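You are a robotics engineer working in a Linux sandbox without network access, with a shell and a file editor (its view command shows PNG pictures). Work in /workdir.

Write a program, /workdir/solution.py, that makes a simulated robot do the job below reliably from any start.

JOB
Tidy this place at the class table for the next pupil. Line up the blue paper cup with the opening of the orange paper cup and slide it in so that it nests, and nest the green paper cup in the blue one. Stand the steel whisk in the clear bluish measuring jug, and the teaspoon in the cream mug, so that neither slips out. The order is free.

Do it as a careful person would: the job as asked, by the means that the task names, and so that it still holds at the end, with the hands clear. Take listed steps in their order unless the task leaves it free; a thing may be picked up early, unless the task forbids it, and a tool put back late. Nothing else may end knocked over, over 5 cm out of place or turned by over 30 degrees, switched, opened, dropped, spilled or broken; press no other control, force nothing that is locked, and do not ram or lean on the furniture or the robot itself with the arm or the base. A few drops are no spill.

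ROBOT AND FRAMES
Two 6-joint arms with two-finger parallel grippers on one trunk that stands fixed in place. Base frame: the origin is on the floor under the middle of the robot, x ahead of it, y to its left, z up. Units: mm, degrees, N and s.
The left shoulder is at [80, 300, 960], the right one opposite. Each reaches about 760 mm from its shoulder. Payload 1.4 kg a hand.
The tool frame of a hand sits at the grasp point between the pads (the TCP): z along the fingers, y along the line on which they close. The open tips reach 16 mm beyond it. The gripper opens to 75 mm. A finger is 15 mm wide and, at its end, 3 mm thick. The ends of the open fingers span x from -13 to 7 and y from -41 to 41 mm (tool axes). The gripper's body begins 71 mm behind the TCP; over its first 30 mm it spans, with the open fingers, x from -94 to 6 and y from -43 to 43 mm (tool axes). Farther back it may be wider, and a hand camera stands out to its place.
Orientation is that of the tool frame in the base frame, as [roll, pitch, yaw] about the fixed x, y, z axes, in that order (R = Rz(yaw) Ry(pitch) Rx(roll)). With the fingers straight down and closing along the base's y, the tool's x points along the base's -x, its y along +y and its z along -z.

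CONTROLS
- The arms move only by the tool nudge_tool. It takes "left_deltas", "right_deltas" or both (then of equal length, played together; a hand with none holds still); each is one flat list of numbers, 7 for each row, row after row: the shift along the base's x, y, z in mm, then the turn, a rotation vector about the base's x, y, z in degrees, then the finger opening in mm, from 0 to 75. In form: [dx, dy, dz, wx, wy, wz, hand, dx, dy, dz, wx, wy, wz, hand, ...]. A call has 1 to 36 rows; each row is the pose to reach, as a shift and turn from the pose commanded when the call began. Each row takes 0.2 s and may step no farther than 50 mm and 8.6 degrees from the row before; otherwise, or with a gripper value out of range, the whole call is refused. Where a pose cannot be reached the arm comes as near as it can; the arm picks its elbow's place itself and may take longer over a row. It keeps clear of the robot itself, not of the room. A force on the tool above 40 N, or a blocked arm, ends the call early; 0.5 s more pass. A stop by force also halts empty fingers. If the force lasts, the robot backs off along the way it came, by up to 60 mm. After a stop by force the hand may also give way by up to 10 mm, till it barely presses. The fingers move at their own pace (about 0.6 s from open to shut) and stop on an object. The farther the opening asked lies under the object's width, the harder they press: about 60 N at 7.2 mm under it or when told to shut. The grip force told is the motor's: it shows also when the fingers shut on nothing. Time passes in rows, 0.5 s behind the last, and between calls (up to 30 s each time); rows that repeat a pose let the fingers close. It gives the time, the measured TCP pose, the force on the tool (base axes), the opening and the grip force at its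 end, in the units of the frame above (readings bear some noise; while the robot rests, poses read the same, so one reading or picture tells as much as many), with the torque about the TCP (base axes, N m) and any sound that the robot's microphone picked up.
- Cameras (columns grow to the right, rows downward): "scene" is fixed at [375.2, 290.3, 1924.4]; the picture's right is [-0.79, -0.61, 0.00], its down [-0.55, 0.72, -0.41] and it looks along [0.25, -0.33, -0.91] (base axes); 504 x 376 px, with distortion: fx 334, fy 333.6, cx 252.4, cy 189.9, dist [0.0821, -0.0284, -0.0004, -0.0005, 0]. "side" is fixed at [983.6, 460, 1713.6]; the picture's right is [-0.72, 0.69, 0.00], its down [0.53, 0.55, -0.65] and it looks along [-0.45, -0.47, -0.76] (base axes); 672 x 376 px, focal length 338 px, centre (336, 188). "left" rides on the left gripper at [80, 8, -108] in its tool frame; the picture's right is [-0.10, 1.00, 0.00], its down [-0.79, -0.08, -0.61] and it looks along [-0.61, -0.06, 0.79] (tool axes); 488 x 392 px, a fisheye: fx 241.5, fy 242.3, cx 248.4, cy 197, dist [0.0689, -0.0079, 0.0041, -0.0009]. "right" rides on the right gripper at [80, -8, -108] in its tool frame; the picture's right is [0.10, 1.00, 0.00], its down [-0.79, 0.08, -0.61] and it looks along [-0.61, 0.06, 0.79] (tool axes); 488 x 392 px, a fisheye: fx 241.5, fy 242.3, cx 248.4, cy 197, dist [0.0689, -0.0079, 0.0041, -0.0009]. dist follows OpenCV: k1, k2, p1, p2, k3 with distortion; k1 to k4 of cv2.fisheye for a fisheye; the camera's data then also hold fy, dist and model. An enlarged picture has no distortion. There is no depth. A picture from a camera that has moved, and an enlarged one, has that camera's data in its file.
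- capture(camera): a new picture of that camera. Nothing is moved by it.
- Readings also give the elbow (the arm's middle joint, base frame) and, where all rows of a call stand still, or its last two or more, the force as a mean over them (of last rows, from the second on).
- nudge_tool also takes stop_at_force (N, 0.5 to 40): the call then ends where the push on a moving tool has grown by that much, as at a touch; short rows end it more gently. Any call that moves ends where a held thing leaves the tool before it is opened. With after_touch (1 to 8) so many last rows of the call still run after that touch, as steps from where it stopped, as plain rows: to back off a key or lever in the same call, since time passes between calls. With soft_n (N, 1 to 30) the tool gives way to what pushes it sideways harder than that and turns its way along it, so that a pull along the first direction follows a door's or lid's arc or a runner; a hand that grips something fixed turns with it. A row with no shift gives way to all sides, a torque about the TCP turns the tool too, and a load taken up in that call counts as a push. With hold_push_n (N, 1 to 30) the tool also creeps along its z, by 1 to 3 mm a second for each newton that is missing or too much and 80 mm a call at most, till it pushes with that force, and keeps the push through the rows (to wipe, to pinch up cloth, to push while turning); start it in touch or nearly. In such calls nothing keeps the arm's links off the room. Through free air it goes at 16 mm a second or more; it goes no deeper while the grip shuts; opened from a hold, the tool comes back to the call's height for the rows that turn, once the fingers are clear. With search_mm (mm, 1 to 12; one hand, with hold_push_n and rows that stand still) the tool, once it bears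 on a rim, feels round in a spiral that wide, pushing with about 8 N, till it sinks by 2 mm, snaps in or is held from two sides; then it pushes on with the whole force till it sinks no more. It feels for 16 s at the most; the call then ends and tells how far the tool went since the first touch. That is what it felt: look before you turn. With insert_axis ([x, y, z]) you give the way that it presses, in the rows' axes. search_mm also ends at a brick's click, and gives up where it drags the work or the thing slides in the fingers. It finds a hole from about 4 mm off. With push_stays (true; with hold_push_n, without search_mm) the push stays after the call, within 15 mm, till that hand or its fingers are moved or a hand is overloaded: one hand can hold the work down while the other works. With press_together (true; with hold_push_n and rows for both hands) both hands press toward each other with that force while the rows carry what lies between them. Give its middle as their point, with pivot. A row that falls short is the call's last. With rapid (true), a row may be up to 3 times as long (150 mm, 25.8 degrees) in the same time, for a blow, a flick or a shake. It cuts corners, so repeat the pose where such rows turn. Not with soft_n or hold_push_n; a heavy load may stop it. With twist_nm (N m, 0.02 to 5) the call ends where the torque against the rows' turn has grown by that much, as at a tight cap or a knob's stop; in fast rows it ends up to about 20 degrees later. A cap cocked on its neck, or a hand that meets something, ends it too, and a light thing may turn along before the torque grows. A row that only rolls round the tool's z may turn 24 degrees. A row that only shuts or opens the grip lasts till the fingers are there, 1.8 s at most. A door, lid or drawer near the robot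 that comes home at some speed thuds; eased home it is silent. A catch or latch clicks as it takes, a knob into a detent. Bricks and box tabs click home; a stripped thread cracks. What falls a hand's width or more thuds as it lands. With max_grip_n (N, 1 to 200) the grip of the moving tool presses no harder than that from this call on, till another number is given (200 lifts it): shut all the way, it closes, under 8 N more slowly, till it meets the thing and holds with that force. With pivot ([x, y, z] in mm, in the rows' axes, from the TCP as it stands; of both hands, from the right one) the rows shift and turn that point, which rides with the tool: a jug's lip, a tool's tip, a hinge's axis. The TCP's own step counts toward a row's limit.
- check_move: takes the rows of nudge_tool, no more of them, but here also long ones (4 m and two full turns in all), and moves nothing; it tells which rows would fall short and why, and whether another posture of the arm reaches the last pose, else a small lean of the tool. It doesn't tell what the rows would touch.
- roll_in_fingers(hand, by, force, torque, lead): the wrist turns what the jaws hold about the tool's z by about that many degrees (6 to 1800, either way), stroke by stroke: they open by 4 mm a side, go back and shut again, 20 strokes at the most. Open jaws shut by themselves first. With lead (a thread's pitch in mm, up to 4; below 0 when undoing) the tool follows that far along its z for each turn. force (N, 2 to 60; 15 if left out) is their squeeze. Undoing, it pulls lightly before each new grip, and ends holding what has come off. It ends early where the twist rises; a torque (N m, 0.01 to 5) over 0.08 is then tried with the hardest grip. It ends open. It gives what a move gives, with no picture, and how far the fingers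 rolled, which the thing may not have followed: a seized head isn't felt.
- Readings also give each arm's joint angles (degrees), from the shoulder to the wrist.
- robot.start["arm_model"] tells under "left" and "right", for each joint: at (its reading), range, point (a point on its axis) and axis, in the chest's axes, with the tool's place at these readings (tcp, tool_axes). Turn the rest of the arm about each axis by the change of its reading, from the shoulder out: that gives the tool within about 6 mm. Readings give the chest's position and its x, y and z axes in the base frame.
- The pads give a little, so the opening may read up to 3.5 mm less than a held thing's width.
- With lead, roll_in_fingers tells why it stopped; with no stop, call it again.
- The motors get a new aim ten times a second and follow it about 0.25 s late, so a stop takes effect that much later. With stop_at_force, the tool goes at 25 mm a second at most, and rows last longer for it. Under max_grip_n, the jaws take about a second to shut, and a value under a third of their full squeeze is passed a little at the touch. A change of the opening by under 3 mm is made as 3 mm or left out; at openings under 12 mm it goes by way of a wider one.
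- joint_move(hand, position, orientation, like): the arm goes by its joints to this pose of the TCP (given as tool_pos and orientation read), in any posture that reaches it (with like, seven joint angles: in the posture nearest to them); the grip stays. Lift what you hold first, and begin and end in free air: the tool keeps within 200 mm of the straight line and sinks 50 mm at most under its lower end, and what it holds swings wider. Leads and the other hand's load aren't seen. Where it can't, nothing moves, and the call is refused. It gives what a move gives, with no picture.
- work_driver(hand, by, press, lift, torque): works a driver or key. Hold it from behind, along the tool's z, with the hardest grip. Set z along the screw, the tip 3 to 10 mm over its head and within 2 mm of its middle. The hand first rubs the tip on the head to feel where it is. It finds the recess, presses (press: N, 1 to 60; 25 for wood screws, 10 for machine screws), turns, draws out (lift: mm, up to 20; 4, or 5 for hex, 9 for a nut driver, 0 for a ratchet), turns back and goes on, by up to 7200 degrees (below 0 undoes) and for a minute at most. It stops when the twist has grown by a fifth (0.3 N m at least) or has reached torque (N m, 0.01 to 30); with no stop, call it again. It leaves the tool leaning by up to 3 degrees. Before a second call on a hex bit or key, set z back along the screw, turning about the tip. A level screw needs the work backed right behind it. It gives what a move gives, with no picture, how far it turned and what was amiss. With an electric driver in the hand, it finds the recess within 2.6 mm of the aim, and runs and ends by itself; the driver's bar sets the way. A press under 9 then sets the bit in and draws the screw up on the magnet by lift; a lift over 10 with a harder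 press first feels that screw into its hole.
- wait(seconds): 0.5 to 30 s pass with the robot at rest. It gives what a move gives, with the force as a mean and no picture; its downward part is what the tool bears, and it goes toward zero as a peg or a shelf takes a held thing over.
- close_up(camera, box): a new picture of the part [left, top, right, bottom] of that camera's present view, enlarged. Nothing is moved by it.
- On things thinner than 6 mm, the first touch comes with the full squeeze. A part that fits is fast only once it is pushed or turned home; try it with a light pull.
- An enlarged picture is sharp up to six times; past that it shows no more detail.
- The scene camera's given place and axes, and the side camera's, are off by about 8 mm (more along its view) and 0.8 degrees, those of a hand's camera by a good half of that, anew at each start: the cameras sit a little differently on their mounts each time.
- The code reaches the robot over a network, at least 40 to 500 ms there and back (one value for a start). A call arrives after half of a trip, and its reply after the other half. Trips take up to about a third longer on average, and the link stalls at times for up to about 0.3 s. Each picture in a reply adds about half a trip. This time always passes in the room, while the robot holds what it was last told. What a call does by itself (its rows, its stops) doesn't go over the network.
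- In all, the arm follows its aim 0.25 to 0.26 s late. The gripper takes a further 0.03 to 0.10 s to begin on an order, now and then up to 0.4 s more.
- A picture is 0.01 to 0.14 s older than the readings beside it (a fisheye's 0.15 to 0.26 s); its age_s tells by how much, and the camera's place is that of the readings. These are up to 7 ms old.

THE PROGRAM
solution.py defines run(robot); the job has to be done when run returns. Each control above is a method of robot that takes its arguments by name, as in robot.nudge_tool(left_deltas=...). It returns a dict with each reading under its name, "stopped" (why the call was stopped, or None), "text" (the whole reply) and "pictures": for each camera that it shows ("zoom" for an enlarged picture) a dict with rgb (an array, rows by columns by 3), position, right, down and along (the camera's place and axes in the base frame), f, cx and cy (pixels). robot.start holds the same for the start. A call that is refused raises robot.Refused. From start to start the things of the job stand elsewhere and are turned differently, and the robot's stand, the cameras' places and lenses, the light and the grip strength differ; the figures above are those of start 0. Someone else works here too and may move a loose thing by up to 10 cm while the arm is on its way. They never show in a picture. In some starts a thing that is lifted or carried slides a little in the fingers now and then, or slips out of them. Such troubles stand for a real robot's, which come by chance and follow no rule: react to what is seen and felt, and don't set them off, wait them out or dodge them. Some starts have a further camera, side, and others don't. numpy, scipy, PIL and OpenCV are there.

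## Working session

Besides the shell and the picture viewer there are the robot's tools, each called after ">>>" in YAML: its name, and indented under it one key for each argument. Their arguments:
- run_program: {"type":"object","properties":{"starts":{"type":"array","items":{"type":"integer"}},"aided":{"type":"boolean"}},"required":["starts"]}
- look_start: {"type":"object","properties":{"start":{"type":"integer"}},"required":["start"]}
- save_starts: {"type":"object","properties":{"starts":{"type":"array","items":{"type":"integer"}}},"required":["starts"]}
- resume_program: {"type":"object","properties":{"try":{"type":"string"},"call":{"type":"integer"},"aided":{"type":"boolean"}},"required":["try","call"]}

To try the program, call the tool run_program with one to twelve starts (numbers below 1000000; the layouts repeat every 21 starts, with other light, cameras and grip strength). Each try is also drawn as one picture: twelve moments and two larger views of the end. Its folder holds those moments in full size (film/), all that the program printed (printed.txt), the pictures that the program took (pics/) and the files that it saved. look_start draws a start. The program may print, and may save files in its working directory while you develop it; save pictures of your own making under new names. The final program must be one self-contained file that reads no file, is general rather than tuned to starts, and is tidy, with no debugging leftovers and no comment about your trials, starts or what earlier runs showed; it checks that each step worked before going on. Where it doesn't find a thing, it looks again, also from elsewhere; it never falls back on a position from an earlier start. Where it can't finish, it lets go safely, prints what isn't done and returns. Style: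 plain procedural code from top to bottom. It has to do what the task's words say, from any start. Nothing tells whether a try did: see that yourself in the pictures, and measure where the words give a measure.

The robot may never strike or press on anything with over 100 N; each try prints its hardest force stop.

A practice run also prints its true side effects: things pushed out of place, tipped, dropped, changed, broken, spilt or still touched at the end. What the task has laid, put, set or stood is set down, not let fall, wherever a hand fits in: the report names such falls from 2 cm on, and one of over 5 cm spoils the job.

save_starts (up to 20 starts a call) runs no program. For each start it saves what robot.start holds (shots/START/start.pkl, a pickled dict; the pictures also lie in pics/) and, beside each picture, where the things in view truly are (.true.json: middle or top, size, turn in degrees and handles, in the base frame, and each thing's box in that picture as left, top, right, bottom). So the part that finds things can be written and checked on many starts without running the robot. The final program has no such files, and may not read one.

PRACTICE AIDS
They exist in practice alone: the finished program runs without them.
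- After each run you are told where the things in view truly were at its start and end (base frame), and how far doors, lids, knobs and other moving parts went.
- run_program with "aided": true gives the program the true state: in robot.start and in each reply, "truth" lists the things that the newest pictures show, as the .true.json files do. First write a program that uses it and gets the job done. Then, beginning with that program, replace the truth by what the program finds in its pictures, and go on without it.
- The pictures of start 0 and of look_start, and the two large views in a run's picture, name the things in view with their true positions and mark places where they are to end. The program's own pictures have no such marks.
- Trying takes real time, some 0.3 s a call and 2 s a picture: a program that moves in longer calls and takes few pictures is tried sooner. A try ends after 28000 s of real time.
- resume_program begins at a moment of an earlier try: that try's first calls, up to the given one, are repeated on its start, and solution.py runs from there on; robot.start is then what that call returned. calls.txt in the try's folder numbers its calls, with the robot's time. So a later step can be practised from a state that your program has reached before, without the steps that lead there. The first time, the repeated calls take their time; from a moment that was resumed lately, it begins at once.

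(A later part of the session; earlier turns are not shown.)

```bash
cd /workdir; cat src/50_plan.py
```

```text
# ---------------------------------------------------------------- planning

# The hand behind the fingers as balls (x, y, z, radius) in tool axes: body, barrel, camera stalk.
HAND_BALLS = np.array(
    [[x, y, -86, 20] for x in (-78, -44, -10) for y in (-30, 0, 30)]
    + [[-44, 0, z, 38] for z in (-120, -145, -170, -195)] + [[-90, 0, -166, 40]]
    + [[x, 0, -124, 13] for x in range(0, 80, 15)] + [[85, 0, -122, 28]], float)
# One finger as balls (x, distance beyond the pad, z, radius); its back edge slopes at 45 degrees.
FINGER_BALLS = np.array([[x, r, z, r] for z, r in ((14, 2), (8, 2.5), (0, 3.5), (-9, 4.5), (-20, 6), (-34, 9), (-54, 13))
                         for x in np.linspace(7 - r, z - 22 + r, 6)])
TRUNK_FRONT = 150.0
# Where along a utensil it is gripped, and how far the fingertips then stay above the table.
GRIP_HEIGHT = {"whisk": 215.0, "teaspoon": 90.0}
TIP_GAP = {"whisk": 6.5, "teaspoon": 4.0}
OPENING = {"cup": 40.0, "whisk": 44.0, "teaspoon": 26.0}


def compose(a, b):
    return a[0] + a[1] @ b[0], a[1] @ b[1]


def inverse(pose):
    return -pose[1].T @ pose[0], pose[1].T


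def pose_of(thing):
    return thing.position, thing.axes


def raised(pose, shift):
    return pose[0] + shift, pose[1]


def turn_onto(a, b):
    """The shortest turn that takes direction a to direction b."""
    return turn(unit(cross(a, b)) * angle_between(a, b))


def obstacles(s, *left_out):
    """The known things, with posts that stand for their handles."""
    found = [thing for thing in s.things.values() if not any(thing is other for other in left_out)]
    for thing in [thing for thing in found if thing.kind in HANDLE]:
        reach = (HANDLE[thing.kind] + thing.profile[-1, 1]) / 2
        found.append(make_post(thing.position + reach * heading(thing.handle), HANDLE[thing.kind] - reach, thing.length - 6))
    return found + s.clutter


def gaps(thing, balls):
    """How far the balls are from the thing; vessels are hollow."""
    local = (balls[:, :3] - thing.position) @ thing.axes
    height = local[:, 2]
    aside = np.hypot(local[:, 0], local[:, 1]) - radius_at(thing, height)
    if thing.kind in RIMS:
        aside = np.abs(aside + 2) - 2
    beyond = np.maximum(-height, height - thing.length)
    return np.hypot(np.maximum(aside, 0), np.maximum(beyond, 0)) - balls[:, 3]


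def thing_balls(thing):
    if thing.kind in RIMS:
        heights = np.repeat(np.linspace(0, thing.length, 5), 10)
        return np.c_[ring(radius_at(thing, heights), heights, np.arange(50) * np.pi / 5), np.zeros(50)]
    heights = np.linspace(radius_at(thing, 20), thing.length - 3, 24)
    return np.c_[np.zeros((24, 2)), heights, radius_at(thing, heights)]


def placed(balls, pose):
    return np.c_[balls[:, :3] @ pose[1].T + pose[0], balls[:, 3]]


def robot_balls(arm, q, opening):
    """The arm from the elbow on, and apart from it the fingers."""
    (_, elbow, wrist, _, position), axes = chain(arm, q)
    links = np.c_[np.linspace(elbow, wrist, 6), np.full(6, 50)]
    finger = FINGER_BALLS + [0, opening / 2, 0, 0]
    return (np.vstack([links, placed(HAND_BALLS, (position, axes))]),
            placed(np.vstack([finger, finger * [1, -1, 1, 1]]), (position, axes)))


def least_gap(things, balls, table=True):
    over = (balls[:, 2] - balls[:, 3]).min() - TABLE if table else np.inf
    return min([over] + [gaps(thing, balls).min() for thing in things])


def clearance(arm, q, things):
    """The least gap of the arm and its load from the table and the things, and of the load from the trunk."""
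    balls = np.vstack(robot_balls(arm, q, arm.grip))
    if not arm.held:
        return least_gap(things, balls)
    load = placed(thing_balls(arm.held.thing), compose(pose_at(arm, q), arm.held.pose))
    return min(least_gap(things, np.vstack([balls, load])), (load[:, 0] - load[:, 3]).min() - TRUNK_FRONT)


def postures_for(arm, poses):
    """The postures for these poses and a penalty for nearing joint limits, or None."""
    postures, room = [], np.inf
    for pose in poses:
        postures.append(joints_for(arm, pose))
        room = min(room, joint_room(arm, postures[-1]))
        if room < 3:
            return None, None
    return postures, max(12 - room, 0) / 5


def crowding(gap):
    return max(15 - gap, 0) / 5 if gap > 0 else np.inf


def rim_grasps(cup):
    """Pinches of the rim at the cup's side, as (cost, poses: to look, near, to grasp)."""
    for azimuth, pitch, side in product(range(0, 360, 10), (12, 16, 20, 25, 30, 38, 46, 55), (-1, 1)):
        lean, slope = turn(heading(azimuth) * -6 * side), np.radians(pitch)
        axes = lean @ aim(azimuth, pitch)
        depth = max(21 * np.sin(2 * slope), 13)
        ahead = depth / np.tan(2 * slope)
        corner = UP * cup.length + heading(azimuth + 90 * side) * 36 + lean @ (heading(azimuth) * ahead - UP * depth)
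        grasp = corner - axes @ [7, 0, 16], axes
        poses = [raised(grasp, UP * 55 - heading(azimuth) * 45), raised(grasp, UP * 28), grasp]
        yield abs(pitch - 38) / 12, [compose(pose_of(cup), pose) for pose in poses]


def handle_grasps(thing):
    """Grips across a lying utensil's handle with the fingertips just over the table, as (cost, poses) like rim_grasps."""
    toward_head, fine = azimuth_of(-thing.axes[:, 2]), thing.kind == "teaspoon"
    for tilt, roll, flip in product(range(-40, 41, 8), (0, 5, -5) if fine else (0, 10, -10), (0, 180)):
        axes = turn(heading(toward_head) * roll) @ aim(toward_head + 180, 90 + tilt, flip)
        target = along(thing, GRIP_HEIGHT[thing.kind])
        tips = np.array([[x, y * OPENING[thing.kind] / 2, 16] for x in (-6, 6) for y in (-1.1, 1.1)]) @ axes.T
        grasp = target - axes[:, 2] * (target[2] + tips[:, 2].min() - TABLE - TIP_GAP[thing.kind]) / axes[2, 2], axes
        yield abs(tilt) / 24 + bool(roll), [raised(grasp, -axes[:, 2] * back) for back in (75, 28, 0)]


def grasp_plan(arm, thing, poses, others):
    """The postures to look, come near, grasp and lift, with a cost for tight spots; or None."""
    postures, strain = postures_for(arm, poses + [raised(poses[-1], UP * 28)])
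    if not postures:
        return None
    body, fingers = (np.vstack(balls) for balls in zip(*[robot_balls(arm, q, OPENING[thing.kind]) for q in postures]))
    gap = min(least_gap(others + [thing], body), least_gap(others, fingers, table=thing.kind == "cup"))
    return SimpleNamespace(cost=strain + crowding(gap), arm=arm, poses=poses, postures=postures) if gap > 0 else None


def grasps(s, thing, others):
    """The plans of all grasps of a thing that an arm can make, best first."""
    found = []
    for (cost, poses), arm in product(rim_grasps(thing) if thing.kind == "cup" else handle_grasps(thing), s.arms.values()):
        plan = grasp_plan(arm, thing, poses, others)
        if plan:
            plan.cost += cost
            found.append(plan)
    return sorted(found, key=lambda plan: plan.cost)


def leaning(toward, lean):
    return turn(heading(toward + 90) * lean)


def entries(arm, thing, vessel):
    """Ways into a vessel, as (cost, the thing's poses from above it to where it is let go), best first."""
    floor, above = along(vessel, FLOOR[vessel.kind]), along(vessel, vessel.length + 18)
    if thing.kind == "cup":
        back = azimuth_of(arm.base - vessel.position)
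        return [(lean / 4, [(place, leaning(back, lean * share) @ vessel.axes)
                            for place, share in zip(np.linspace(above + UP * lean / 2, floor + UP * 11, 4), (1, 0.7, 0.2, 0))])
                for lean in (0, 6, 12, 18)]
    aside, rest, care = (20, 26, 0.1) if thing.kind == "whisk" else (13, 24, 0.02)
    slants = [(rest * share, aside * share) for share in (1, 2 / 3, 1 / 3)] + [(rest * 2 / 3, 0), (rest / 3, -aside / 2), (0, -aside)]
    ways = [((rest - lean) * care + (height - 4) / 12,
             [(place, leaning(toward, lean)) for place in np.linspace(above, floor + UP * height - heading(toward) * back, 4)])
            for (lean, back), toward, height in product(slants, range(0, 360, 45), (4, 13))]
    return sorted(ways, key=lambda way: way[0])


def placing(s, arm, held, vessel, near=None):
    """The best way of this arm to bring a held thing into a vessel, as (cost, postures), or None."""
    thing, best, limit = held.thing, None, np.inf
    everything, outside = obstacles(s, thing), obstacles(s, thing, *stack(s, vessel))
    for (cost, way), spin in product(entries(arm, thing, vessel), range(0, 360, 10)):
        if cost >= limit:
            break
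        poses = [(place, axes @ turn(UP * spin)) for place, axes in way]
        postures, strain = postures_for(arm, [compose(pose, inverse(held.pose)) for pose in poses])
        if postures and cost + strain < limit:
            body, fingers = (np.vstack(balls) for balls in zip(*[robot_balls(arm, q, 24) for q in postures]))
            load = np.vstack([placed(thing_balls(thing), pose) for pose in poses])
            gap = min(least_gap(everything, body), least_gap(outside, np.vstack([fingers, load]), table=False) + 5,
                      np.inf if thing.kind == "cup" else least_gap([vessel], fingers) * 1.5)
            cost += strain + crowding(gap) + abs(postures[-1][4] - 90) / 100
            cost += 0 if near is None else np.abs(postures[0] - near).max() / 60
            if cost < limit:
                limit, best = cost, (cost, postures)
    return best


def stack(s, thing):
    """The things that are nested with this one, from the outermost to the innermost."""
    while thing.inside:
        thing = thing.inside
    group = []
    while thing:
        group.append(thing)
        thing = next((other for other in s.things.values() if other.inside is thing), None)
    return group


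def holding(thing, tool):
    return SimpleNamespace(thing=thing, pose=compose(inverse(tool), pose_of(thing)))


def choose_grasp(s, thing, vessel, lies_as, known, limit=9.0):
    """The grasp that serves best to bring a thing that lies as given into a vessel, or None."""
    best = None
    for plan in grasps(s, lies_as, obstacles(s, thing)):
        if plan.cost >= limit:
            break
        held = SimpleNamespace(thing=thing, pose=holding(lies_as, plan.poses[-1]).pose)
        key = (plan.arm.hand, *np.round(held.pose[1][:, 2] * 12))
        if key not in known:
            known[key] = (placing(s, plan.arm, held, vessel) or [np.inf])[0]
        if plan.cost + known[key] < limit:
            best = plan
            limit = best.cost = plan.cost + known[key]
    return best


def resting_places(s, thing):
    """The thing as it could be put down on a free spot near the robot, as (effort, thing), easiest first."""
    others, middle, found = obstacles(s, thing), middle_of(thing), []
    for ahead, y, spin in product((30, 90, 150), range(-300, 301, 60), range(0, 360, 30)):
        x = s.table.front + ahead
        there = lying(thing.kind, x, y, spin) if thing.kind in PARTS else make_thing("cup", [x, y, TABLE], turn(UP * spin))
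        balls = placed(thing_balls(there), pose_of(there))
        if least_gap(others, balls, table=False) > 25 and balls[:, 0].min() > s.table.front - 30:
            effort = np.hypot(x - middle[0], y - middle[1]) / 300 + np.linalg.norm(turn_of(there.axes @ thing.axes.T)) / 300
            found.append((effort, there))
    return sorted(found, key=lambda place: place[0])


def choose_shift(s, thing, vessel, known, limit):
    """A grasp, and a plan to put the thing down elsewhere, after which it can be grasped better; or None."""
    others, best = obstacles(s, thing), None
    firsts = grasps(s, thing, others)
    for effort, there in resting_places(s, thing):
        least = min([cost for cost in known.values() if cost < np.inf], default=0)
        change, legs = compose(pose_of(there), inverse(pose_of(thing))), []
        for first in firsts:
            if legs and first.cost >= min(legs)[0] or effort + first.cost + least >= limit:
                break
            second = grasp_plan(first.arm, there, [compose(change, pose) for pose in first.poses], others)
            if second:
                legs.append((first.cost + second.cost, len(legs), first, second))
        if legs:
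            cost, _, first, second = min(legs)
            after = choose_grasp(s, thing, vessel, there, known, min(limit - effort - cost, 9))
            if after:
                best, limit = (first, second), effort + cost + after.cost - 0.3
    return best


def passable(arm, a, b, things, margin):
    """Whether the way between two postures is clear; the margin may shrink toward a tight end."""
    ends = [(pose_at(arm, q)[0], clearance(arm, q, things) - 2) for q in (a, b)]
    for q in np.linspace(a, b, 2 + int(np.abs(b - a).max() / 1.5))[1:-1]:
        position = pose_at(arm, q)[0]
        if clearance(arm, q, things) < min([margin] + [gap + 0.2 * np.linalg.norm(position - end) for end, gap in ends]):
            return False
    return True


def lifted(arm, q, things, margin):
    """Postures above and behind this one to which the way is clear."""
    position, axes = pose_at(arm, q)
    out = unit((position - arm.base) * [1, 1, 0])
    found = [q]
    for rise, back in product((40, 90, 150, 220, 300), (0, 60, 140)):
        tipped = (joints_for(arm, (position + UP * rise - out * back, turn(cross(out, UP) * tip) @ axes)) for tip in range(0, 80, 6))
        higher = next((other for other in tipped if joint_room(arm, other) > 5), None)
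        if higher is not None and clearance(arm, higher, things) > margin and passable(arm, q, higher, things, margin):
            found.append(higher)
    return found


def route(arm, start, goal, things):
    """Postures that lead from start to goal past the things, or None."""
    for margin in (35, 18, 6):
        if passable(arm, start, goal, things, margin):
            return [goal]
        pairs = product(lifted(arm, start, things, margin), lifted(arm, goal, things, margin))
        for a, b in sorted(pairs, key=lambda pair: np.linalg.norm(np.diff([start, *pair, goal], axis=0), axis=1).sum()):
            if passable(arm, a, b, things, margin):
                return [a] * (a is not start) + [b] * (b is not goal) + [goal]
    return None
```

```bash
cd /workdir; cat src/40_find.py
```

```text
# ---------------------------------------------------------------- finding things

# Each thing as (height, radius) along its own z, from the end that is lowest when it stands.
PROFILES = {
    "cup": np.array([[0, 27.5], [80, 37], [82, 39], [101, 41]]),
    "mug": np.array([[0, 39.0], [95, 39.0]]),
    "jug": np.array([[0, 50.0], [145, 60.0]]),
    "whisk": np.array([[0, 1], [3, 9], [10, 16], [22, 23], [43, 26], [65, 24], [100, 16], [140, 7],
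                       [161, 4], [162, 7.5], [169, 9.5], [274, 9.5], [275, 3], [287, 3.0]]),
    "teaspoon": np.array([[0, 1], [2, 5.5], [8, 10.5], [16, 13.3], [23, 14], [30, 13.3], [38, 10.5], [44, 5.5],
                          [47, 2], [80, 2.7], [125, 4.3], [137, 4.2], [140, 1.5]])}
# Utensils: telling stretches of the outline (from, to, points), and the height of both ends as they lie.
PARTS = {"whisk": [(1, 24, 8), (35, 150, 14), (172, 272, 16)], "teaspoon": [(1, 13, 7), (32, 45, 7), (52, 137, 16)]}
LYING = {"whisk": (29.0, 9.0), "teaspoon": (12.0, 2.5)}
# How far the teaspoon arches out of its straight line, as (height, bulge toward its upper face).
ARCH = np.array([[0, -3], [25, -0.5], [45, 2], [52, 4], [60, 4], [80, 2], [100, -0.5], [120, -2], [140, -0.5]])
# Vessels: radii of the rim's edges, height of the inner floor, and how far the handle stands out.
RIMS = {"cup": (41.0,), "mug": (35.5, 39.0), "jug": (60.0,)}
BANDS = {"cup": (0, 13, 81.5), "mug": (0,), "jug": (0,)}
FLOOR = {"cup": 34.0, "mug": 10.0, "jug": 7.0}
HANDLE = {"mug": 77.0, "jug": 108.0}
CUPS = ("blue cup", "orange cup", "green cup")
# Shares of red, green and blue in the three cups' colours, in cream and in grey.
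COLOURS = np.array([[0.16, 0.35, 0.49], [0.6, 0.26, 0.14], [0.34, 0.48, 0.18], [0.4, 0.34, 0.26], [0.33, 0.32, 0.35]])


def make_thing(kind, position, axes):
    return SimpleNamespace(kind=kind, profile=PROFILES[kind], length=PROFILES[kind][-1, 0],
                           position=np.array(position, float), axes=axes, handle=0.0,
                           seen=False, inside=None, bound_for=None, misses=0)


def make_post(position, radius, height):
    return SimpleNamespace(kind="post", profile=np.array([[0, radius], [height, radius]]), length=height,
                           position=position, axes=np.eye(3))


def lying(kind, x, y, azimuth):
    """A utensil on the table with its middle at x, y and its handle toward the azimuth."""
    length, (low, high) = PROFILES[kind][-1, 0], LYING[kind]
    axes = aim(azimuth, np.degrees(np.arcsin((low - high) / length)))
    return make_thing(kind, [x, y, TABLE + (low + high) / 2] - axes[:, 2] * length / 2, axes)


def along(thing, height):
    return thing.position + thing.axes[:, 2] * height


def middle_of(thing):
    return along(thing, thing.length / 2)


def apart(a, b):
    return np.hypot(*(a - b)[:2])


def radius_at(thing, height):
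    return np.interp(height, *thing.profile.T)


def ring(radius, height, angles):
    return np.stack(np.broadcast_arrays(radius * np.cos(angles), radius * np.sin(angles), height), -1)


def outline(thing, eye):
    """Points of the edges that show from the eye, their directions, and the part each belongs to."""
    eye = (eye - thing.position) @ thing.axes
    facing, away = np.arctan2(eye[1], eye[0]), max(np.hypot(eye[0], eye[1]), 1)
    curves = []
    for (low, high, count), side in product(PARTS.get(thing.kind, [(6, thing.length - 8, 14)]), (-1, 1)):
        height = np.linspace(low, high, count)
        radius = radius_at(thing, height)
        graze = (radius + np.gradient(radius, height) * (eye[2] - height)) / away
        if thing.kind == "teaspoon":
            curves.append(ring(radius, height, side * np.pi / 2))
        elif np.abs(graze).mean() < 0.75:
            curves.append(ring(radius, height, facing + side * np.arccos(np.clip(graze, -0.9, 0.9))))
    if thing.kind == "whisk":
        curves += [ring(radius_at(thing, end), end, facing + np.linspace(-0.9, 0.9, 6)) for end in (162, 274)]
    elif thing.kind == "teaspoon":
        curves.append(ring(np.linspace(-2.5, 2.5, 6), thing.length - 0.5, np.pi / 2))
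        curves = [curve - np.outer(np.interp(curve[:, 2], *ARCH.T), [1, 0, 0]) for curve in curves]
    else:
        curves += [ring(rim, thing.length, facing + quarter * np.pi / 2 + np.linspace(-0.72, 0.72, 12))
                   for rim, quarter in product(RIMS[thing.kind], range(4) if eye[2] > thing.length + 15 else [0])]
        if abs(graze[0]) < 0.6:
            curves += [ring(radius_at(thing, height), height, facing + np.linspace(-1.1, 1.1, 12))
                       for height in BANDS[thing.kind]]
    directions = np.concatenate([np.gradient(curve, axis=0) for curve in curves])
    directions /= np.linalg.norm(directions, axis=1, keepdims=True)
    parts = np.concatenate([np.full(len(curve), i) for i, curve in enumerate(curves)])
    return np.concatenate(curves) @ thing.axes.T + thing.position, directions @ thing.axes.T, parts


def edge_field(rgb):
    """Edges as vectors of twice their direction's angle, about 1 long where an edge stands out."""
    down, right = np.gradient(blur(np.log(rgb.astype(np.float32) + 25), 0.9), axis=(0, 1))
    energy = (down * down + right * right).sum(-1)
    field = np.dstack([(down * down - right * right).sum(-1), -2 * (down * right).sum(-1)])
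    return field / np.sqrt((energy + 1e-4) * (blur(energy, 4) + 2e-4))[..., None]


def doubled(steps):
    """Unit vectors of twice the angle of these steps in a picture."""
    u, v = steps[..., 0], steps[..., 1]
    return np.stack([u * u - v * v, 2 * u * v], -1) / (u * u + v * v + 1e-12)[..., None]


def edge_support(camera, field, points, directions):
    """How well the picture bears out edges at these points (a 2-d array)."""
    values, inside = sample(camera, points, field)
    steps = project(camera, points[:1] + directions) - project(camera, points[:1])
    return np.minimum((values * doubled(steps)).sum(-1), 1.5) * inside


def in_sight(thing, camera, points):
    """Which of the thing's points are hidden neither by the robot nor by another cup or the mug."""
    lines = camera["position"] - points
    distance = np.linalg.norm(lines, axis=1, keepdims=True)
    lines, offsets = (lines / distance)[:, None], camera["robot"][:, :3] - points[:, None]
    ahead = np.clip((offsets * lines).sum(-1), 0, distance - 60)
    clear = (np.linalg.norm(offsets - ahead[..., None] * lines, axis=-1) > camera["robot"][:, 3] + 1).all(1)
    path = points[:, None] + lines * np.minimum(np.arange(0, 300, 4), distance)[..., None]
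    for other in camera["things"].values():
        if other is not thing and other.seen and other.kind in ("cup", "mug"):
            x, y, z = np.moveaxis((path - other.position) @ other.axes, -1, 0)
            within, level = np.hypot(x, y) < radius_at(other, z), (z > 0) & (z < other.length)
            clear &= ~((within[:, 1:] != within[:, :-1]) & level[:, 1:]).any(1)
    return clear


def visible_outline(thing, camera):
    points, directions, parts = outline(thing, camera["position"])
    shown = in_sight(thing, camera, points) & sample(camera, points[None], camera["edges"])[1][0]
    return points[shown], directions[shown], parts[shown]


def supports(thing, cameras):
    """How well the pictures bear out each visible part of the thing's outline: about 1 if it is there."""
    found = []
    for camera in cameras:
        points, directions, parts = visible_outline(thing, camera)
        if len(points):
            across = np.cross(directions, points - camera["position"])
            across /= np.linalg.norm(across, axis=1, keepdims=True)
            near = points + across * np.array([0, -1.5, -0.75, 0.75, 1.5])[:, None, None]
            values = edge_support(camera, camera["edges"], near, directions).max(0)
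            found += [values[parts == i].mean() for i in np.unique(parts) if (parts == i).sum() >= 5]
    return np.array(found)


def likeness(thing, cameras):
    """The geometric mean of the supports of the thing's visible parts; 0 if too few are visible."""
    values = supports(thing, cameras)
    return np.exp(np.log(np.maximum(values, 0.12)).mean()) if len(values) >= 2 else 0.0


def fit(thing, cameras, pivot, freedom):
    """Move the thing to where the pictures show it. Each row of freedom is a likely turn and shift."""
    chance, freedom = np.random.default_rng(0), np.asarray(freedom, float)
    mean, cover = np.zeros(len(freedom)), np.eye(len(freedom))
    position, axes = thing.position, thing.axes
    for sigma in (4, 3, 2.5, 2, 1.5, 1, 1, 0.6, 0.6, 0.4):
        draws = np.vstack([mean, chance.multivariate_normal(mean, cover, 400)])
        steps = (draws - mean) @ freedom
        scores = -0.5 * (draws ** 2).sum(1)
        for camera in cameras:
            points, directions, _ = visible_outline(thing, camera)
            if len(points):
                levers = points - pivot - mean @ freedom[:, 3:]
                moved = points + steps[:, None, 3:] + np.cross(np.radians(steps[:, None, :3]), levers)
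                scores += edge_support(camera, blur(camera["edges"], sigma), moved, directions).sum(1) * max(sigma, 1) / 2
        best = draws[np.argsort(-scores)[:25]]
        mean, cover = best.mean(0), np.cov(best.T) * 1.5 + np.eye(len(mean)) * 2e-4
        rotation, shift = turn((mean @ freedom)[:3]), (mean @ freedom)[3:]
        thing.position, thing.axes = pivot + shift + rotation @ (position - pivot), rotation @ axes


def fit_on_table(thing, cameras, spread=3.0):
    slides = [[0, 0, 0, spread, 0, 0], [0, 0, 0, 0, spread, 0]]
    fit(thing, cameras, middle_of(thing), slides + [[0, 0, spread, 0, 0, 0]] * (thing.kind in PARTS))


def search(s, cameras, shapes, height, count):
    """Slide shapes that lie about the origin over a top view; gives the best (score, x, y, shape's number)."""
    step, border = 1.5, 104
    rgb, covered = mosaic(cameras, level_grid(AREA, height, step / 2))
    field = edge_field(rgb) * cv2.erode(covered.astype(np.uint8), disc(4))[..., None]
    strength = np.linalg.norm(field, axis=-1) + 1e-6
    ways = doubled(ring(1, 0, np.arange(16) * np.pi / 16)).astype(np.float32)
    layers = [blur((np.maximum(field @ way / strength, 0) ** 4 - 0.19) * strength * 1.25, 1.0) for way in ways]
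    layers.append(cv2.morphologyEx((~mat_pixels(rgb)).astype(np.uint8), cv2.MORPH_OPEN, disc(2)))
    layers = [np.pad(cv2.dilate(layer, disc(1))[::2, ::2], border) for layer in layers]
    rows, columns = np.array(layers[0].shape) - 2 * border

    def mean_at(points, numbers):
        cells = np.round(points[:, :2] / step).astype(int) + border
        return sum(layers[n][r:r + rows, c:c + columns] for n, (r, c) in zip(numbers, cells)) / len(cells)

    best, which = np.zeros((rows, columns), np.float32), np.zeros((rows, columns), int)
    for number, shape in enumerate(shapes):
        points, directions, parts = outline(shape, np.array([0, 0, 3000.0]))
        chosen = (doubled(directions[:, 1::-1]) @ ways.T).argmax(1)
        logs = [np.log(np.maximum(mean_at(points[parts == p], chosen[parts == p]), 0.1)) for p in np.unique(parts)]
        total = np.exp(np.mean(logs, 0))
        if shape.kind in PARTS:
            stations = np.linspace(170, 270, 12) if shape.kind == "whisk" else np.linspace(8, 132, 12)
            total *= mean_at(np.array([along(shape, h) for h in stations]), [-1] * 12)
        which[total > best] = number
        best = np.maximum(best, total)
    best *= s.table.top[(np.arange(rows) * step).astype(int)][:, (np.arange(columns) * step).astype(int)]
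    found = []
    for _ in range(count):
        row, column = np.unravel_index(best.argmax(), best.shape)
        found.append((best[row, column], AREA[0] + row * step, AREA[2] + column * step, which[row, column]))
        cv2.circle(best, (int(column), int(row)), 20, 0, -1)
    return found


def candidates(s, cameras, kind, rise, count=6):
    """The likeliest places of a kind of thing on the table, best first, as (score, thing)."""
    if kind in PARTS:
        turns = np.arange(0, 360, 2 if kind == "whisk" else 3)
        found = search(s, cameras, [lying(kind, 0, 0, a) for a in turns], TABLE + np.mean(LYING[kind]), count)
        return [(score, lying(kind, x, y, turns[i])) for score, x, y, i in found]
    shape = make_thing(kind, np.zeros(3), np.eye(3))
    found = search(s, cameras, [shape], TABLE + rise + shape.length, count)
    return [(score, make_thing(kind, [x, y, TABLE + rise], np.eye(3))) for score, x, y, _ in found]


def colour_votes(thing, cameras):
    """The shares of a vessel's wall that look blue, orange, green and cream."""
    seen = [np.zeros((0, 3))]
    for camera in cameras:
        eye = (camera["position"] - thing.position) @ thing.axes
        height, angle = np.meshgrid(np.linspace(25, 72, 8), np.arctan2(eye[1], eye[0]) + np.linspace(-0.6, 0.6, 8))
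        rgb, inside = sample(camera, ring(radius_at(thing, height), height, angle) @ thing.axes.T + thing.position, camera["rgb"])
        seen.append(rgb[inside & (rgb.max(-1) > 35)] + 8.0)
    rgb = np.concatenate(seen)
    nearest = np.linalg.norm((rgb / rgb.sum(1, keepdims=True))[:, None] - COLOURS, axis=-1).argmin(1)
    return np.bincount(nearest, minlength=len(COLOURS))[:4] / max(len(rgb), 1)


def find_handle(thing, cameras):
    """The azimuth at which a handle hides the mat in most of the pictures."""
    reach = np.linspace(HANDLE[thing.kind] - 22, HANDLE[thing.kind] - 5, 6)
    heights = thing.length - np.array([14, 14, 16, 19, 24, 34])
    angles = np.radians(np.arange(0, 360, 4))[:, None]
    points, open_mat = ring(reach, heights, angles) + thing.position, 0
    for camera in cameras:
        mat, inside = sample(camera, points, mat_pixels(camera["rgb"]).astype(np.float32))
        open_mat += (mat * inside).sum(1) * (1 if camera.get("model") == "fisheye" else 3)
    return 4.0 * (open_mat + np.roll(open_mat, 1) + np.roll(open_mat, -1)).argmin()


def find_clutter(s, cameras):
    """Posts that stand for the big things on the mats that are no part of the job."""
    step, height = 2, 75
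    rgb, covered = mosaic(cameras, level_grid(AREA, TABLE + 50, step))
    mats = cv2.morphologyEx(mat_pixels(rgb) * s.table.top[::step, ::step], cv2.MORPH_OPEN, disc(5))
    within = cv2.fillConvexPoly(np.zeros_like(mats), cv2.convexHull(cv2.findNonZero(mats)), 1)
    blobs = cv2.morphologyEx(within * (covered & ~mat_pixels(rgb)), cv2.MORPH_OPEN, disc(24))
    circles = [cv2.minEnclosingCircle(edge) for edge in cv2.findContours(blobs, cv2.RETR_EXTERNAL, cv2.CHAIN_APPROX_NONE)[0]]
    posts = [make_post(np.array([AREA[0] + row * step, AREA[2] + column * step, TABLE]), radius * step + 5, height)
             for (column, row), radius in circles if radius * step < 120]
    return [post for post in posts if all(apart(post.position, middle_of(thing)) > 80 for thing in s.things.values())]
```

```bash
cd /workdir; cat src/30_calib.py; cat src/devwrap.py; cat mk.sh lg.sh replay.py tplan.py
```

```text
# ---------------------------------------------------------------- calibration

SCENE_SPREAD = np.array([0.5, 0.5, 0.3, 5, 5, 10])
# The corner of an open fingertip that stands out in the hand camera's picture (tool axes).
FINGERTIPS = np.array([[6.5, -39.2, 16.3], [6.5, 39.2, 16.3]])
# Views of the table for the left hand (x, y, z, azimuth, pitch, roll); the right mirrors them.
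CALIBRATION_VIEWS = [
    (440, 170, 1080, -20, 65, 0), (480, 230, 1075, -10, 60, 80), (660, 160, 1075, -5, 28, 85),
    (610, 130, 1070, -15, 42, 0), (470, 0, 1075, -25, 45, -80), (400, 60, 1075, -65, 50, -15)]
PARKED = np.array([-62.0, -12, 82, 72, 90, 0])


def scene_camera(s, picture):
    return shifted(picture, s.scene_error)


def zoom(s, middle, width, height):
    """An enlarged part of the overhead picture, as it is taken (uncorrected)."""
    rows, columns = s.scene["rgb"].shape[:2]
    width, height = min(width, columns), min(height, rows)
    left, top = np.clip(middle[0] - width / 2, 0, columns - width), np.clip(middle[1] - height / 2, 0, rows - height)
    return picture_of(s.robot.close_up(camera="scene", box=[int(v) for v in (left, top, left + width, top + height)]))


def photograph_table(s):
    """Overlapping overhead pictures of the work area, at about a pixel per millimetre."""
    rows, columns = s.scene["rgb"].shape[:2]
    pixels = project(s.scene, level_grid((AREA[0] + 80, AREA[1] - 80, AREA[2] + 120, AREA[3] - 120), TABLE, 25))
    pixels = pixels[(pixels > 0).all(-1) & (pixels < [columns, rows]).all(-1)]
    size = np.array([columns, rows]) * s.scene["f"] / (s.scene["position"][2] - TABLE + 100)
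    low, high = pixels.min(0), pixels.max(0)
    counts = np.maximum(np.ceil((high - low - 0.1 * size) / (0.9 * size)), 1).astype(int)
    middles = [np.linspace(a + w / 2, b - w / 2, n) for a, b, w, n in zip(low, high, size, counts)]
    return [zoom(s, middle, *size) for middle in product(*middles)
            if (np.abs(pixels - middle) < 0.42 * size).all(-1).sum() > 8]


def mosaic(cameras, points):
    """The pictures laid over these points, with their exposures evened out, and what is covered."""
    total, weight = np.zeros(points.shape, np.float32), np.zeros(points.shape[:2], np.float32)
    for camera in cameras:
        colour, inside = sample(camera, points, camera["rgb"])
        colour, shared = colour.astype(np.float32) + 1, inside & (weight > 0)
        if shared.sum() > 500:
            colour *= np.median(total[shared] / weight[shared][:, None] / colour[shared], 0)
        share = np.minimum(cv2.distanceTransform(inside.astype(np.uint8), cv2.DIST_L2, 3), 30)
        total += colour * share[..., None]
        weight += share
    return total / np.maximum(weight, 1e-6)[..., None], weight > 0


def mat_pixels(rgb):
    return (paleness(rgb) < 0.56) & (rgb[..., 0] > 70) & (rgb[..., 1] < 0.56 * rgb[..., 0])


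def map_table(s):
    """A top view of the mats' print, against which the hand cameras find their places."""
    rgb, covered = mosaic([scene_camera(s, tile) for tile in s.tiles], level_grid(AREA, TABLE))
    mats = cv2.morphologyEx((mat_pixels(rgb) & covered).astype(np.uint8), cv2.MORPH_OPEN, disc(3))
    usable = cv2.dilate(cv2.morphologyEx(mats, cv2.MORPH_CLOSE, disc(7)), disc(5)) & covered
    wide = cv2.morphologyEx(cv2.morphologyEx(mats, cv2.MORPH_CLOSE, disc(7)), cv2.MORPH_OPEN, np.ones((70, 70)))
    rows = np.flatnonzero(wide.sum(1) > 100)
    top = np.zeros_like(mats)
    top[max(rows[0] - 60, 0):rows[-1]] = 1
    s.table = SimpleNamespace(print=blur(np.minimum(paleness(rgb), 0.75), 0.8), usable=usable.astype(np.uint8), top=top,
                              front=AREA[0] + rows[0], camera=scene_camera(s, s.scene), error=s.scene_error.copy())


def contrast(image, mask, sigma):
    """The image's detail at one scale, evened out to the same strength everywhere."""
    mask = mask.astype(np.float32)

    def mean(values, width):
        return blur(values * mask, width) / (blur(mask, width) + 1e-3)

    detail = mean(image, sigma) - mean(image, 2.5 * sigma)
    return detail / np.sqrt(mean(detail * detail, 5 * sigma) + 0.008 ** 2) * mask


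def lit_pixels(picture):
    return cv2.erode((picture["rgb"].max(-1) > 60).astype(np.uint8), disc(2))


def seen_sharply(camera, points):
    """Table points that are near enough, and not seen at too flat an angle."""
    return ((points - camera["position"]) ** 2).sum(-1) < 1200 * (camera["position"][2] - TABLE)


def rough_places(s, camera, pivot, wide):
    """The likeliest errors of a hand camera's place, by sliding its top view over the table map."""
    step, reach = 2, 30 if wide else 10
    grid = level_grid(AREA, TABLE, step)[reach:-reach, reach:-reach]
    table = contrast(cv2.resize(s.table.print, None, fx=1 / step, fy=1 / step, interpolation=cv2.INTER_AREA),
                     s.table.usable[::step, ::step], 1.2)
    image = np.dstack([np.minimum(paleness(camera["rgb"]), 0.75), lit_pixels(camera)]).astype(np.float32)
    sideways, found = unit(cross(UP, pivot - s.arms["left"].base * [1, np.sign(pivot[1]) or 1, 1])), []
    tries = product(np.arange(-10, 11, 2.5), (-2.5, 0, 2.5), (-16, 0, 16)) if wide else product((-1.5, 0, 1.5), [0], [0])
    for tilt, twist, lift in tries:
        rotation = sideways * tilt + UP * twist
        lever = camera["position"] - pivot
        error = np.r_[rotation, turn(rotation) @ lever - lever + UP * lift]
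        view, inside = sample(shifted(camera, error), grid, image)
        mask = inside & (view[..., 1] > 0.9) & seen_sharply(camera, grid)
        scores = cv2.matchTemplate(table, contrast(view[..., 0], mask, 1.2), cv2.TM_CCORR)
        _, score, _, (column, row) = cv2.minMaxLoc(scores)
        found.append((score, error + np.array([0, 0, 0, row - reach, column - reach, 0]) * step))
    return [error for _, error in sorted(found, key=lambda f: -f[0])[:3 if wide else 1]]


def match_patches(s, camera, lines, sigma):
    """Pair patches of a hand picture with the table map: pixels, table points and their weights."""
    points = on_level(camera["position"], lines @ camera["axes"].T, TABLE)
    u, v = (points[..., 1] - AREA[2]).astype(np.float32), (points[..., 0] - AREA[0]).astype(np.float32)
    mask = cv2.remap(s.table.usable, u, v, cv2.INTER_NEAREST) & lit_pixels(camera) & seen_sharply(camera, points)
    expected = contrast(cv2.remap(s.table.print, u, v, cv2.INTER_LINEAR), mask, sigma)
    seen = contrast(np.minimum(paleness(camera["rgb"]), 0.75), mask, sigma)
    core = cv2.erode(mask, disc(1))
    slope_v, slope_u = np.gradient((expected + seen) / 2) * core

    def cells(values):
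        return cv2.blur(values.astype(np.float32), (21, 21))[8::16, 8::16]

    likeness = cells(expected * seen) / np.sqrt(cells(expected ** 2) * cells(seen ** 2) + 1e-3)
    keep = (likeness > (0.6 if sigma < 1.2 else 0.25)) & (cells(core) > 0.4)
    slopes = (slope_u, slope_v)
    tensor = np.stack([np.stack([cells(a * b)[keep] for a in slopes], -1) for b in slopes], -1)
    pull = np.stack([cells(a * (expected - seen))[keep] for a in slopes], -1)
    size = np.trace(tensor, axis1=1, axis2=2)[:, None, None] + 1e-9
    tensor, pull = tensor / size + 0.01 * np.eye(2), pull / size[:, 0]
    pixels = pixel_grid(camera)[8::16, 8::16][keep] + np.linalg.solve(tensor, pull[..., None])[..., 0]
    return pixels, points[8::16, 8::16][keep], np.linalg.cholesky(tensor) * likeness[keep][:, None, None] ** 2


def patch_misfit(camera, pixels, points, weights):
    return np.einsum("ni,nij->nj", project(camera, points) - pixels, weights)


def register(s, arm, picture, wide):
    """Match a hand picture to the table map; gives the patches that agree, or None."""
    camera = true_camera(arm, picture)
    lines = sight_lines(dict(camera, axes=np.eye(3)), pixel_grid(camera))
    pivot, best = camera["position"] - camera["axes"] @ arm.lens[1].T @ arm.lens[0], None
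    for error in rough_places(s, camera, pivot, wide):
        for sigma in (3, 3, 2, 2, 2, 1.3, 1.3, 0.9, 0.9):
            patches = match_patches(s, shifted(camera, error), lines, sigma)
            if len(patches[0]) < 10:
                break
            error = least_squares(
                lambda e, e0=error: np.r_[patch_misfit(shifted(camera, e), *patches).ravel(), (e - e0) / [3, 3, 3, 10, 10, 10]],
                error, loss="soft_l1", f_scale=0.3 * sigma, max_nfev=8).x
        else:
            agree = np.linalg.norm(patch_misfit(shifted(camera, error), *patches), axis=1) < 0.5
            if agree.sum() >= 40 and (best is None or agree.sum() > len(best[0])):
                best = [part[agree] for part in patches]
    if best is None:
        return None
    lines = (best[1] - s.table.camera["position"]) @ s.table.camera["axes"]
    return SimpleNamespace(arm=arm, picture=picture, pixels=best[0], scene_lines=lines, weights=best[2])


def find_fingertips(arm, pictures):
    """Pixels of the open fingertips: the tops of the two wedges that never show the mat's colour."""
    rgb = np.array([blur(picture["rgb"].astype(np.float32), 0.6) for picture in pictures])
    redness = (rgb[..., 0] - rgb[..., 2]).max(0)
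    tips = []
    for u, v in project(camera_on(arm, (np.zeros(3), np.eye(3)), pictures[0]), FINGERTIPS).astype(int):
        window = redness[v - 22:v + 36, u - 24:u + 25]
        _, labels = cv2.connectedComponents((window < 0.5 * np.percentile(window, 70)).astype(np.uint8))
        finger = np.bincount(labels[-1], minlength=2)[1:].argmax() + 1
        rows, columns = np.nonzero(labels == finger)
        if len(rows) < 40 or rows.min() == 0 or (rows < rows.min() + 4).sum() > 30:
            return None
        top = rows < rows.min() + 2
        tips.append([u - 24 + columns[top].mean(), v - 22 + rows.min() - 0.5])
    return np.array(tips)


def view_misfit(s, view):
    scene = scene_camera(s, s.scene)
    points = on_level(scene["position"], view.scene_lines @ scene["axes"].T, TABLE)
    return patch_misfit(true_camera(view.arm, view.picture), view.pixels, points, view.weights)


def adjust(s):
    """Fit the errors of the overhead camera and of both arms to all registered views."""
    spread = np.r_[SCENE_SPREAD, ARM_SPREAD, ARM_SPREAD]

    def misfit(values):
        s.scene_error, s.arms["left"].error, s.arms["right"].error = np.split(values * spread, [6, 24])
        parts = [values] + [view_misfit(s, view).ravel() / 1.5 for view in s.views]
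        for arm in s.arms.values():
            if arm.tips is not None:
                camera = camera_on(arm, (np.zeros(3), np.eye(3)), s.first[arm.hand])
                parts.append((project(camera, FINGERTIPS) - arm.tips).ravel() / 0.7)
        return np.concatenate(parts)

    start = np.r_[s.scene_error, s.arms["left"].error, s.arms["right"].error] / spread
    misfit(least_squares(misfit, start, method="lm", max_nfev=400).x)


def parked(arm):
    return PARKED + arm.error[:6]


def raise_hand(s, arm):
    """Lift a hand straight up, tipping it no more than its reach needs, and swing it aside."""
    position, axes = pose_now(s, arm)
    sideways, path = unit(cross(position - arm.base, UP)), []
    for lift in range(20, 201, 20):
        tipped = [joints_for(arm, (position + UP * lift, turn(sideways * tip) @ axes)) for tip in range(60)]
        path += [q for q in tipped if joint_room(arm, q) > 4][:1]
    follow(s, arm, path + [parked(arm)])


def calibrate(s, arm):
    """Look at the mats from several postures and fit the arm's errors; tells whether it worked."""
    pictures = []
    for x, y, z, azimuth, pitch, roll in CALIBRATION_VIEWS:
        q = joints_for(arm, (np.array([x, y * arm.side, z]), aim(azimuth * arm.side, pitch, roll * arm.side)))
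        q = np.clip(q, arm.limits[:, 0] + 3, arm.limits[:, 1] - 10)
        follow(s, arm, [q])
        pictures.append(hand_picture(s, arm))
        s.glimpses.append((arm, pictures[-1]))
        known = sum(view.arm is arm for view in s.views)
        view = register(s, arm, pictures[-1], wide=known < 1) or register(s, arm, pictures[-1], wide=True)
        if view:
            s.views.append(view)
            adjust(s)
    arm.tips = find_fingertips(arm, pictures)
    adjust(s)
    follow(s, arm, [parked(arm)])
    return sum(view.arm is arm for view in s.views) >= 3


def hand_picture(s, arm):
    s.reading = s.robot.wait(seconds=0.5)
    return picture_of(s.robot.capture(camera=arm.hand))


def begin(robot):
    start = robot.start
    return SimpleNamespace(
        robot=robot, reading=start, scene=with_axes(start["pictures"]["scene"]), scene_error=np.zeros(6),
        first={hand: with_axes(start["pictures"][hand]) for hand in HANDS},
        arms={hand: describe_arm(start, hand) for hand in HANDS}, views=[], glimpses=[], clutter=[],
        things={name: make_thing(name.split()[-1], np.zeros(3), np.eye(3)) for name in NAMES})


# ---- development wrapper
import pickle as _pk, time as _time, traceback as _tb
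np.set_printoptions(suppress=True, linewidth=200, precision=1)
CALLS = []
def _wrap(robot):
    w = SimpleNamespace(start=robot.start, Refused=robot.Refused)
    CALLS.append(('start', {}, robot.start))
    def make(name):
        def f(**kw):
            r = getattr(robot, name)(**kw); CALLS.append((name, kw, r)); return r
        return f
    for name in ('nudge_tool', 'capture', 'close_up', 'wait', 'check_move', 'joint_move'):
        setattr(w, name, make(name))
    return w
def keep(s, name='state.pkl'):
    r = s.robot; s.robot = None; _pk.dump(s, open(name, 'wb')); s.robot = r
    log('kept', name, 'after call', len(CALLS) - 1)
def restore(robot, name):
    s = _pk.load(open(name, 'rb')); s.robot = robot
    s.reading = robot.wait(seconds=0.5)
    for h, arm in s.arms.items():
        if not hasattr(arm, 'command'):
            C = _pk.load(open(name.rsplit('/', 1)[0] + '/calls.pkl', 'rb')); cmd = read_pose(C[0][2], h)
            for n, kw, r in C:
                d = kw.get(h + '_deltas')
                if d: cmd = (cmd[0] + d[-7:-4], turn(d[-4:-1]) @ cmd[1])
            arm.command = cmd
    if not hasattr(s, 'glimpses'):
        s.glimpses = [(v.arm, v.picture) for v in s.views]; s.clutter = []
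        s.things = {name: make_thing(name.split()[-1], np.zeros(3), np.eye(3)) for name in NAMES}; map_table(s)
    for t in s.things.values(): t.__dict__.setdefault('bound_for', None); t.__dict__.setdefault('misses', 0); t.profile = PROFILES[t.kind]
    return s
_run = run
def run(robot):
    try:
        _run(_wrap(robot))
    except Exception:
        _tb.print_exc()
    finally:
        _pk.dump(CALLS, open('calls.pkl', 'wb'))
SHOWN = [0]
def draw(cam, things, colour=(0, 255, 0)):
    im = np.ascontiguousarray(cam['rgb'][..., ::-1]).copy()
    for th in things:
        for pts, c in ((outline(th, cam['position'])[0], (255, 0, 255)), (visible_outline(th, cam)[0], colour)):
            for u, v in project(cam, pts):
                if 0 <= u < im.shape[1] - 2 and 0 <= v < im.shape[0] - 2: im[int(round(v)), int(round(u))] = c
    return im
def true_of(thing):
    for name, kw, r in CALLS[:-9:-1]:
        c = [t for t in r.get('truth') or [] if t['name'].split()[-1] == thing.kind]
        mid = middle_of(thing) - heading(thing.handle) * -{'mug': 19, 'jug': 15}.get(thing.kind, 0)
        if c:
            t = min(c, key=lambda t: np.linalg.norm(t['centre'] - mid))
            return f"T{np.round(np.array(t['centre']) - mid).astype(int)} z{t['centre'][2]:.0f} t{t['tilt']}/{angle_between(thing.axes[:, 2], UP):.0f}"
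    return ''
LOG = open('log.txt', 'w')
def log(*a): print(*a, file=LOG, flush=True)
def show(s, tag, thing, cameras, before):
    mid = thing.length / 2
    if len(cameras) <= 2:
        SHOWN[0] += 1
        ims = [draw(c, [thing]) for c in cameras]; h = max(i.shape[0] for i in ims)
        cv2.imwrite(f'look{SHOWN[0]:02d}_{tag}.jpg', np.hstack([np.pad(i, ((0, h - i.shape[0]), (0, 0), (0, 0))) for i in ims]), [1, 93])
    log(f' [{SHOWN[0]}]' if len(cameras) <= 2 else '    ~', f'c{len(CALLS) - 1}', tag, thing.kind, 'mv', along(thing, mid) - before[0] - before[1][:, 2] * mid, f'{angle_between(thing.axes[:, 2], before[1][:, 2]):.1f}d L{likeness(thing, cameras):.2f}',
          *([supports(thing, [c]) for c in cameras] if len(cameras) <= 2 else []), true_of(thing))
def survey_report(s, above):
    log(f'SURVEY c{len(CALLS) - 1}', 'unseen', [n for n, t in s.things.items() if not t.seen], 'clutter', [(p.position[:2], round(p.profile[0, 1])) for p in s.clutter])
def status(s, arm, q, stopped):
    (p, r), (p1, r1) = pose_at(arm, q), pose_now(s, arm); h = arm.hand
    log(f'   c{len(CALLS) - 1} t{s.reading["time_s"]:.0f} err', p1 - p, f'{np.linalg.norm(turn_of(r @ r1.T)):.1f}', 'F', np.array(s.reading[h + '_ft_force']), 'w', s.reading[h + '_grip_width'], s.reading[h + '_gripper_force'], stopped or '')
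#!/bin/bash
# mk.sh expfile : dev build
cd /workdir; cat src/[1-8]0_*.py $1 src/devwrap.py > solution.py
#!/bin/bash
# lg.sh RUN [pattern-to-drop]: compact log
grep -v '^    ~.*located' runs/$1/log.txt | sed -E 's/\[[-0-9. ]*\] \[[-0-9. ]*\] T/T/; s/\[[-0-9. ]*\] \[[-0-9. ]*\] *$//; s/ +/ /g; s/\[ /[/g; s/ \]/]/g; s/clutter .*//' | cut -c1-150
"""replay.py RUN [file]: run the try's own solution.py (or another file) against its recorded replies; post-mortem in `ns`."""
import pickle,sys,os,types
class End(Exception): pass
def replay(run,file=None,patch=None):
    C=pickle.load(open(f'/workdir/runs/{run}/calls.pkl','rb')); i=[0]
    def make(name):
        def f(**kw):
            i[0]+=1
            if i[0]>=len(C) or C[i[0]][0]!=name: raise End(f'call {i[0]} {name} vs {C[i[0]][0] if i[0]<len(C) else None}')
            return C[i[0]][2]
        return f
    robot=types.SimpleNamespace(start=C[0][2],Refused=RuntimeError,**{n:make(n) for n in ('nudge_tool','capture','close_up','wait','check_move','joint_move')})
    ns={}; file=file or f'/workdir/runs/{run}/solution.py'
    exec(compile(open(file).read(),file,'exec'),ns)
    if patch: patch(ns)
    os.makedirs('/workdir/v/replay',exist_ok=True); os.chdir('/workdir/v/replay')
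    frames=[]
    try: ns['_run'](ns['_wrap'](robot))
    except Exception as e:
        print('ended:',repr(e)); tb=e.__traceback__
        while tb: frames.append((tb.tb_frame.f_code.co_name,tb.tb_frame.f_locals)); tb=tb.tb_next
    os.chdir('/workdir')
    return ns,dict(frames)
if __name__=='__main__': replay(*sys.argv[1:])
exec(open('dev.py').read())
def truth_things(truth):
    things={}; cups=list(CUPS)
    for t in truth:
        n=t['name']
        if n=='paper cup': things[cups.pop(0)]=make_thing('cup',[*t['centre'][:2],TABLE],np.eye(3))
        if n in('mug','measuring jug'):
            k=n.split()[-1]; c=np.array(t['centre'])-(19 if k=='mug' else 15)*heading(t['yaw']); things[k]=make_thing(k,[c[0],c[1],TABLE],np.eye(3)); things[k].handle=t['yaw']
        if n in PARTS: things[n]=lying(n,*t['centre'][:2],t['yaw']+180)
    return things
def layout(n):
    s=fresh(pickle.load(open(f'shots/{n}/start.pkl','rb')))
    tr=json.load(open(f'shots/{n}/pics/000_scene.true.json')); tr=tr['things'] if isinstance(tr,dict) else tr
    s.things=truth_things(tr); s.table=SimpleNamespace(front=min(t['centre'][0] for t in tr if t['name']=='baking mat')-250); s.clutter=[]; return s
if __name__=='__main__':
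  for n in range(int(sys.argv[1]),int(sys.argv[2])):
    s=layout(n); out=[]; t0=time.time()
    if len(s.things)<7: print(n,list(s.things)); continue
    for a,b in (('blue cup','orange cup'),('green cup','blue cup'),('teaspoon','mug'),('whisk','jug')):
        th,v=s.things[a],s.things[b]; known={}; r=choose_grasp(s,th,v,th,known); pre=''
        if not r or r.cost>2.5 and th.kind!="cup":
            sh=choose_shift(s,th,v,known,r.cost-0.5 if r else 15)
            if sh:
                pre=f"[{r.cost if r else 99:.1f} {sh[0].arm.hand[0]} {sh[0].cost:.1f}+{sh[1].cost:.1f}] "
                th.position,th.axes=compose(sh[1].poses[-1],holding(th,sh[0].poses[-1]).pose); r=choose_grasp(s,th,v,th,known)
        if r:
            arm=r.arm; p=r.poses[-1]; w=placing(s,arm,holding(th,p),v); p2=pose_at(arm,w[1][-1]); th.position,th.axes=compose(p2,holding(th,p).pose)
            if th.kind=='cup': th.position=v.position+UP*34; th.inside=v
            out.append(f"{a[:2]} {pre}{arm.hand[0]} {r.cost:.1f}({w[0]:.1f}) p{-np.degrees(np.arcsin(np.clip(p[1][2,2],-1,1))):.0f}>{-np.degrees(np.arcsin(p2[1][2,2])):.0f}"+(f" L{angle_between(th.axes[:,2],UP):.0f}" if th.kind!='cup' else ''))
        else: out.append(a[:2]+' NONE')
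    print(n,s.table.front,' | '.join(out),round(time.time()-t0),flush=True)
```

```bash
cd /workdir; ./lg.sh runs/020_start19 | cut -c1-200 | tail -60; ls runs/020_start19 | tr '\n' ' ' | cut -c1-1500
```

```text
calls.pkl calls.txt film film.png log.txt look01_located.jpg look02_located.jpg look03_held.jpg look04_held.jpg look05_located.jpg look06_held.jpg look07_located.jpg look08_inside.jpg look09_located.jpg look10_located.jpg look11_held.jpg look12_held.jpg look13_located.jpg look14_held.jpg look15_located.jpg look16_located.jpg look17_located.jpg look18_held.jpg look19_held.jpg look20_located.jpg look21_held.jpg look22_located.jpg look23_located.jpg look24_located.jpg look25_held.jpg look26_held.jpg look27_located.jpg look28_held.jpg look29_located.jpg look30_located.jpg look31_located.jpg look32_held.jpg look33_held.jpg look34_located.jpg look35_held.jpg look36_located.jpg look37_inside.jpg look38_located.jpg look39_located.jpg look40_held.jpg look41_located.jpg look42_located.jpg look43_held.jpg look44_located.jpg look45_located.jpg look46_held.jpg look47_heldX.jpg look48_located.jpg look49_heldX.jpg look50_located.jpg look51_inside.jpg look52_located.jpg look53_located.jpg look54_held.jpg look55_heldX.jpg look56_located.jpg look57_held.jpg look58_located.jpg look59_inside.jpg pics printed.txt solution.py state2.pkl grep: runs/runs/020_start19/log.txt: No such file or directory
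```

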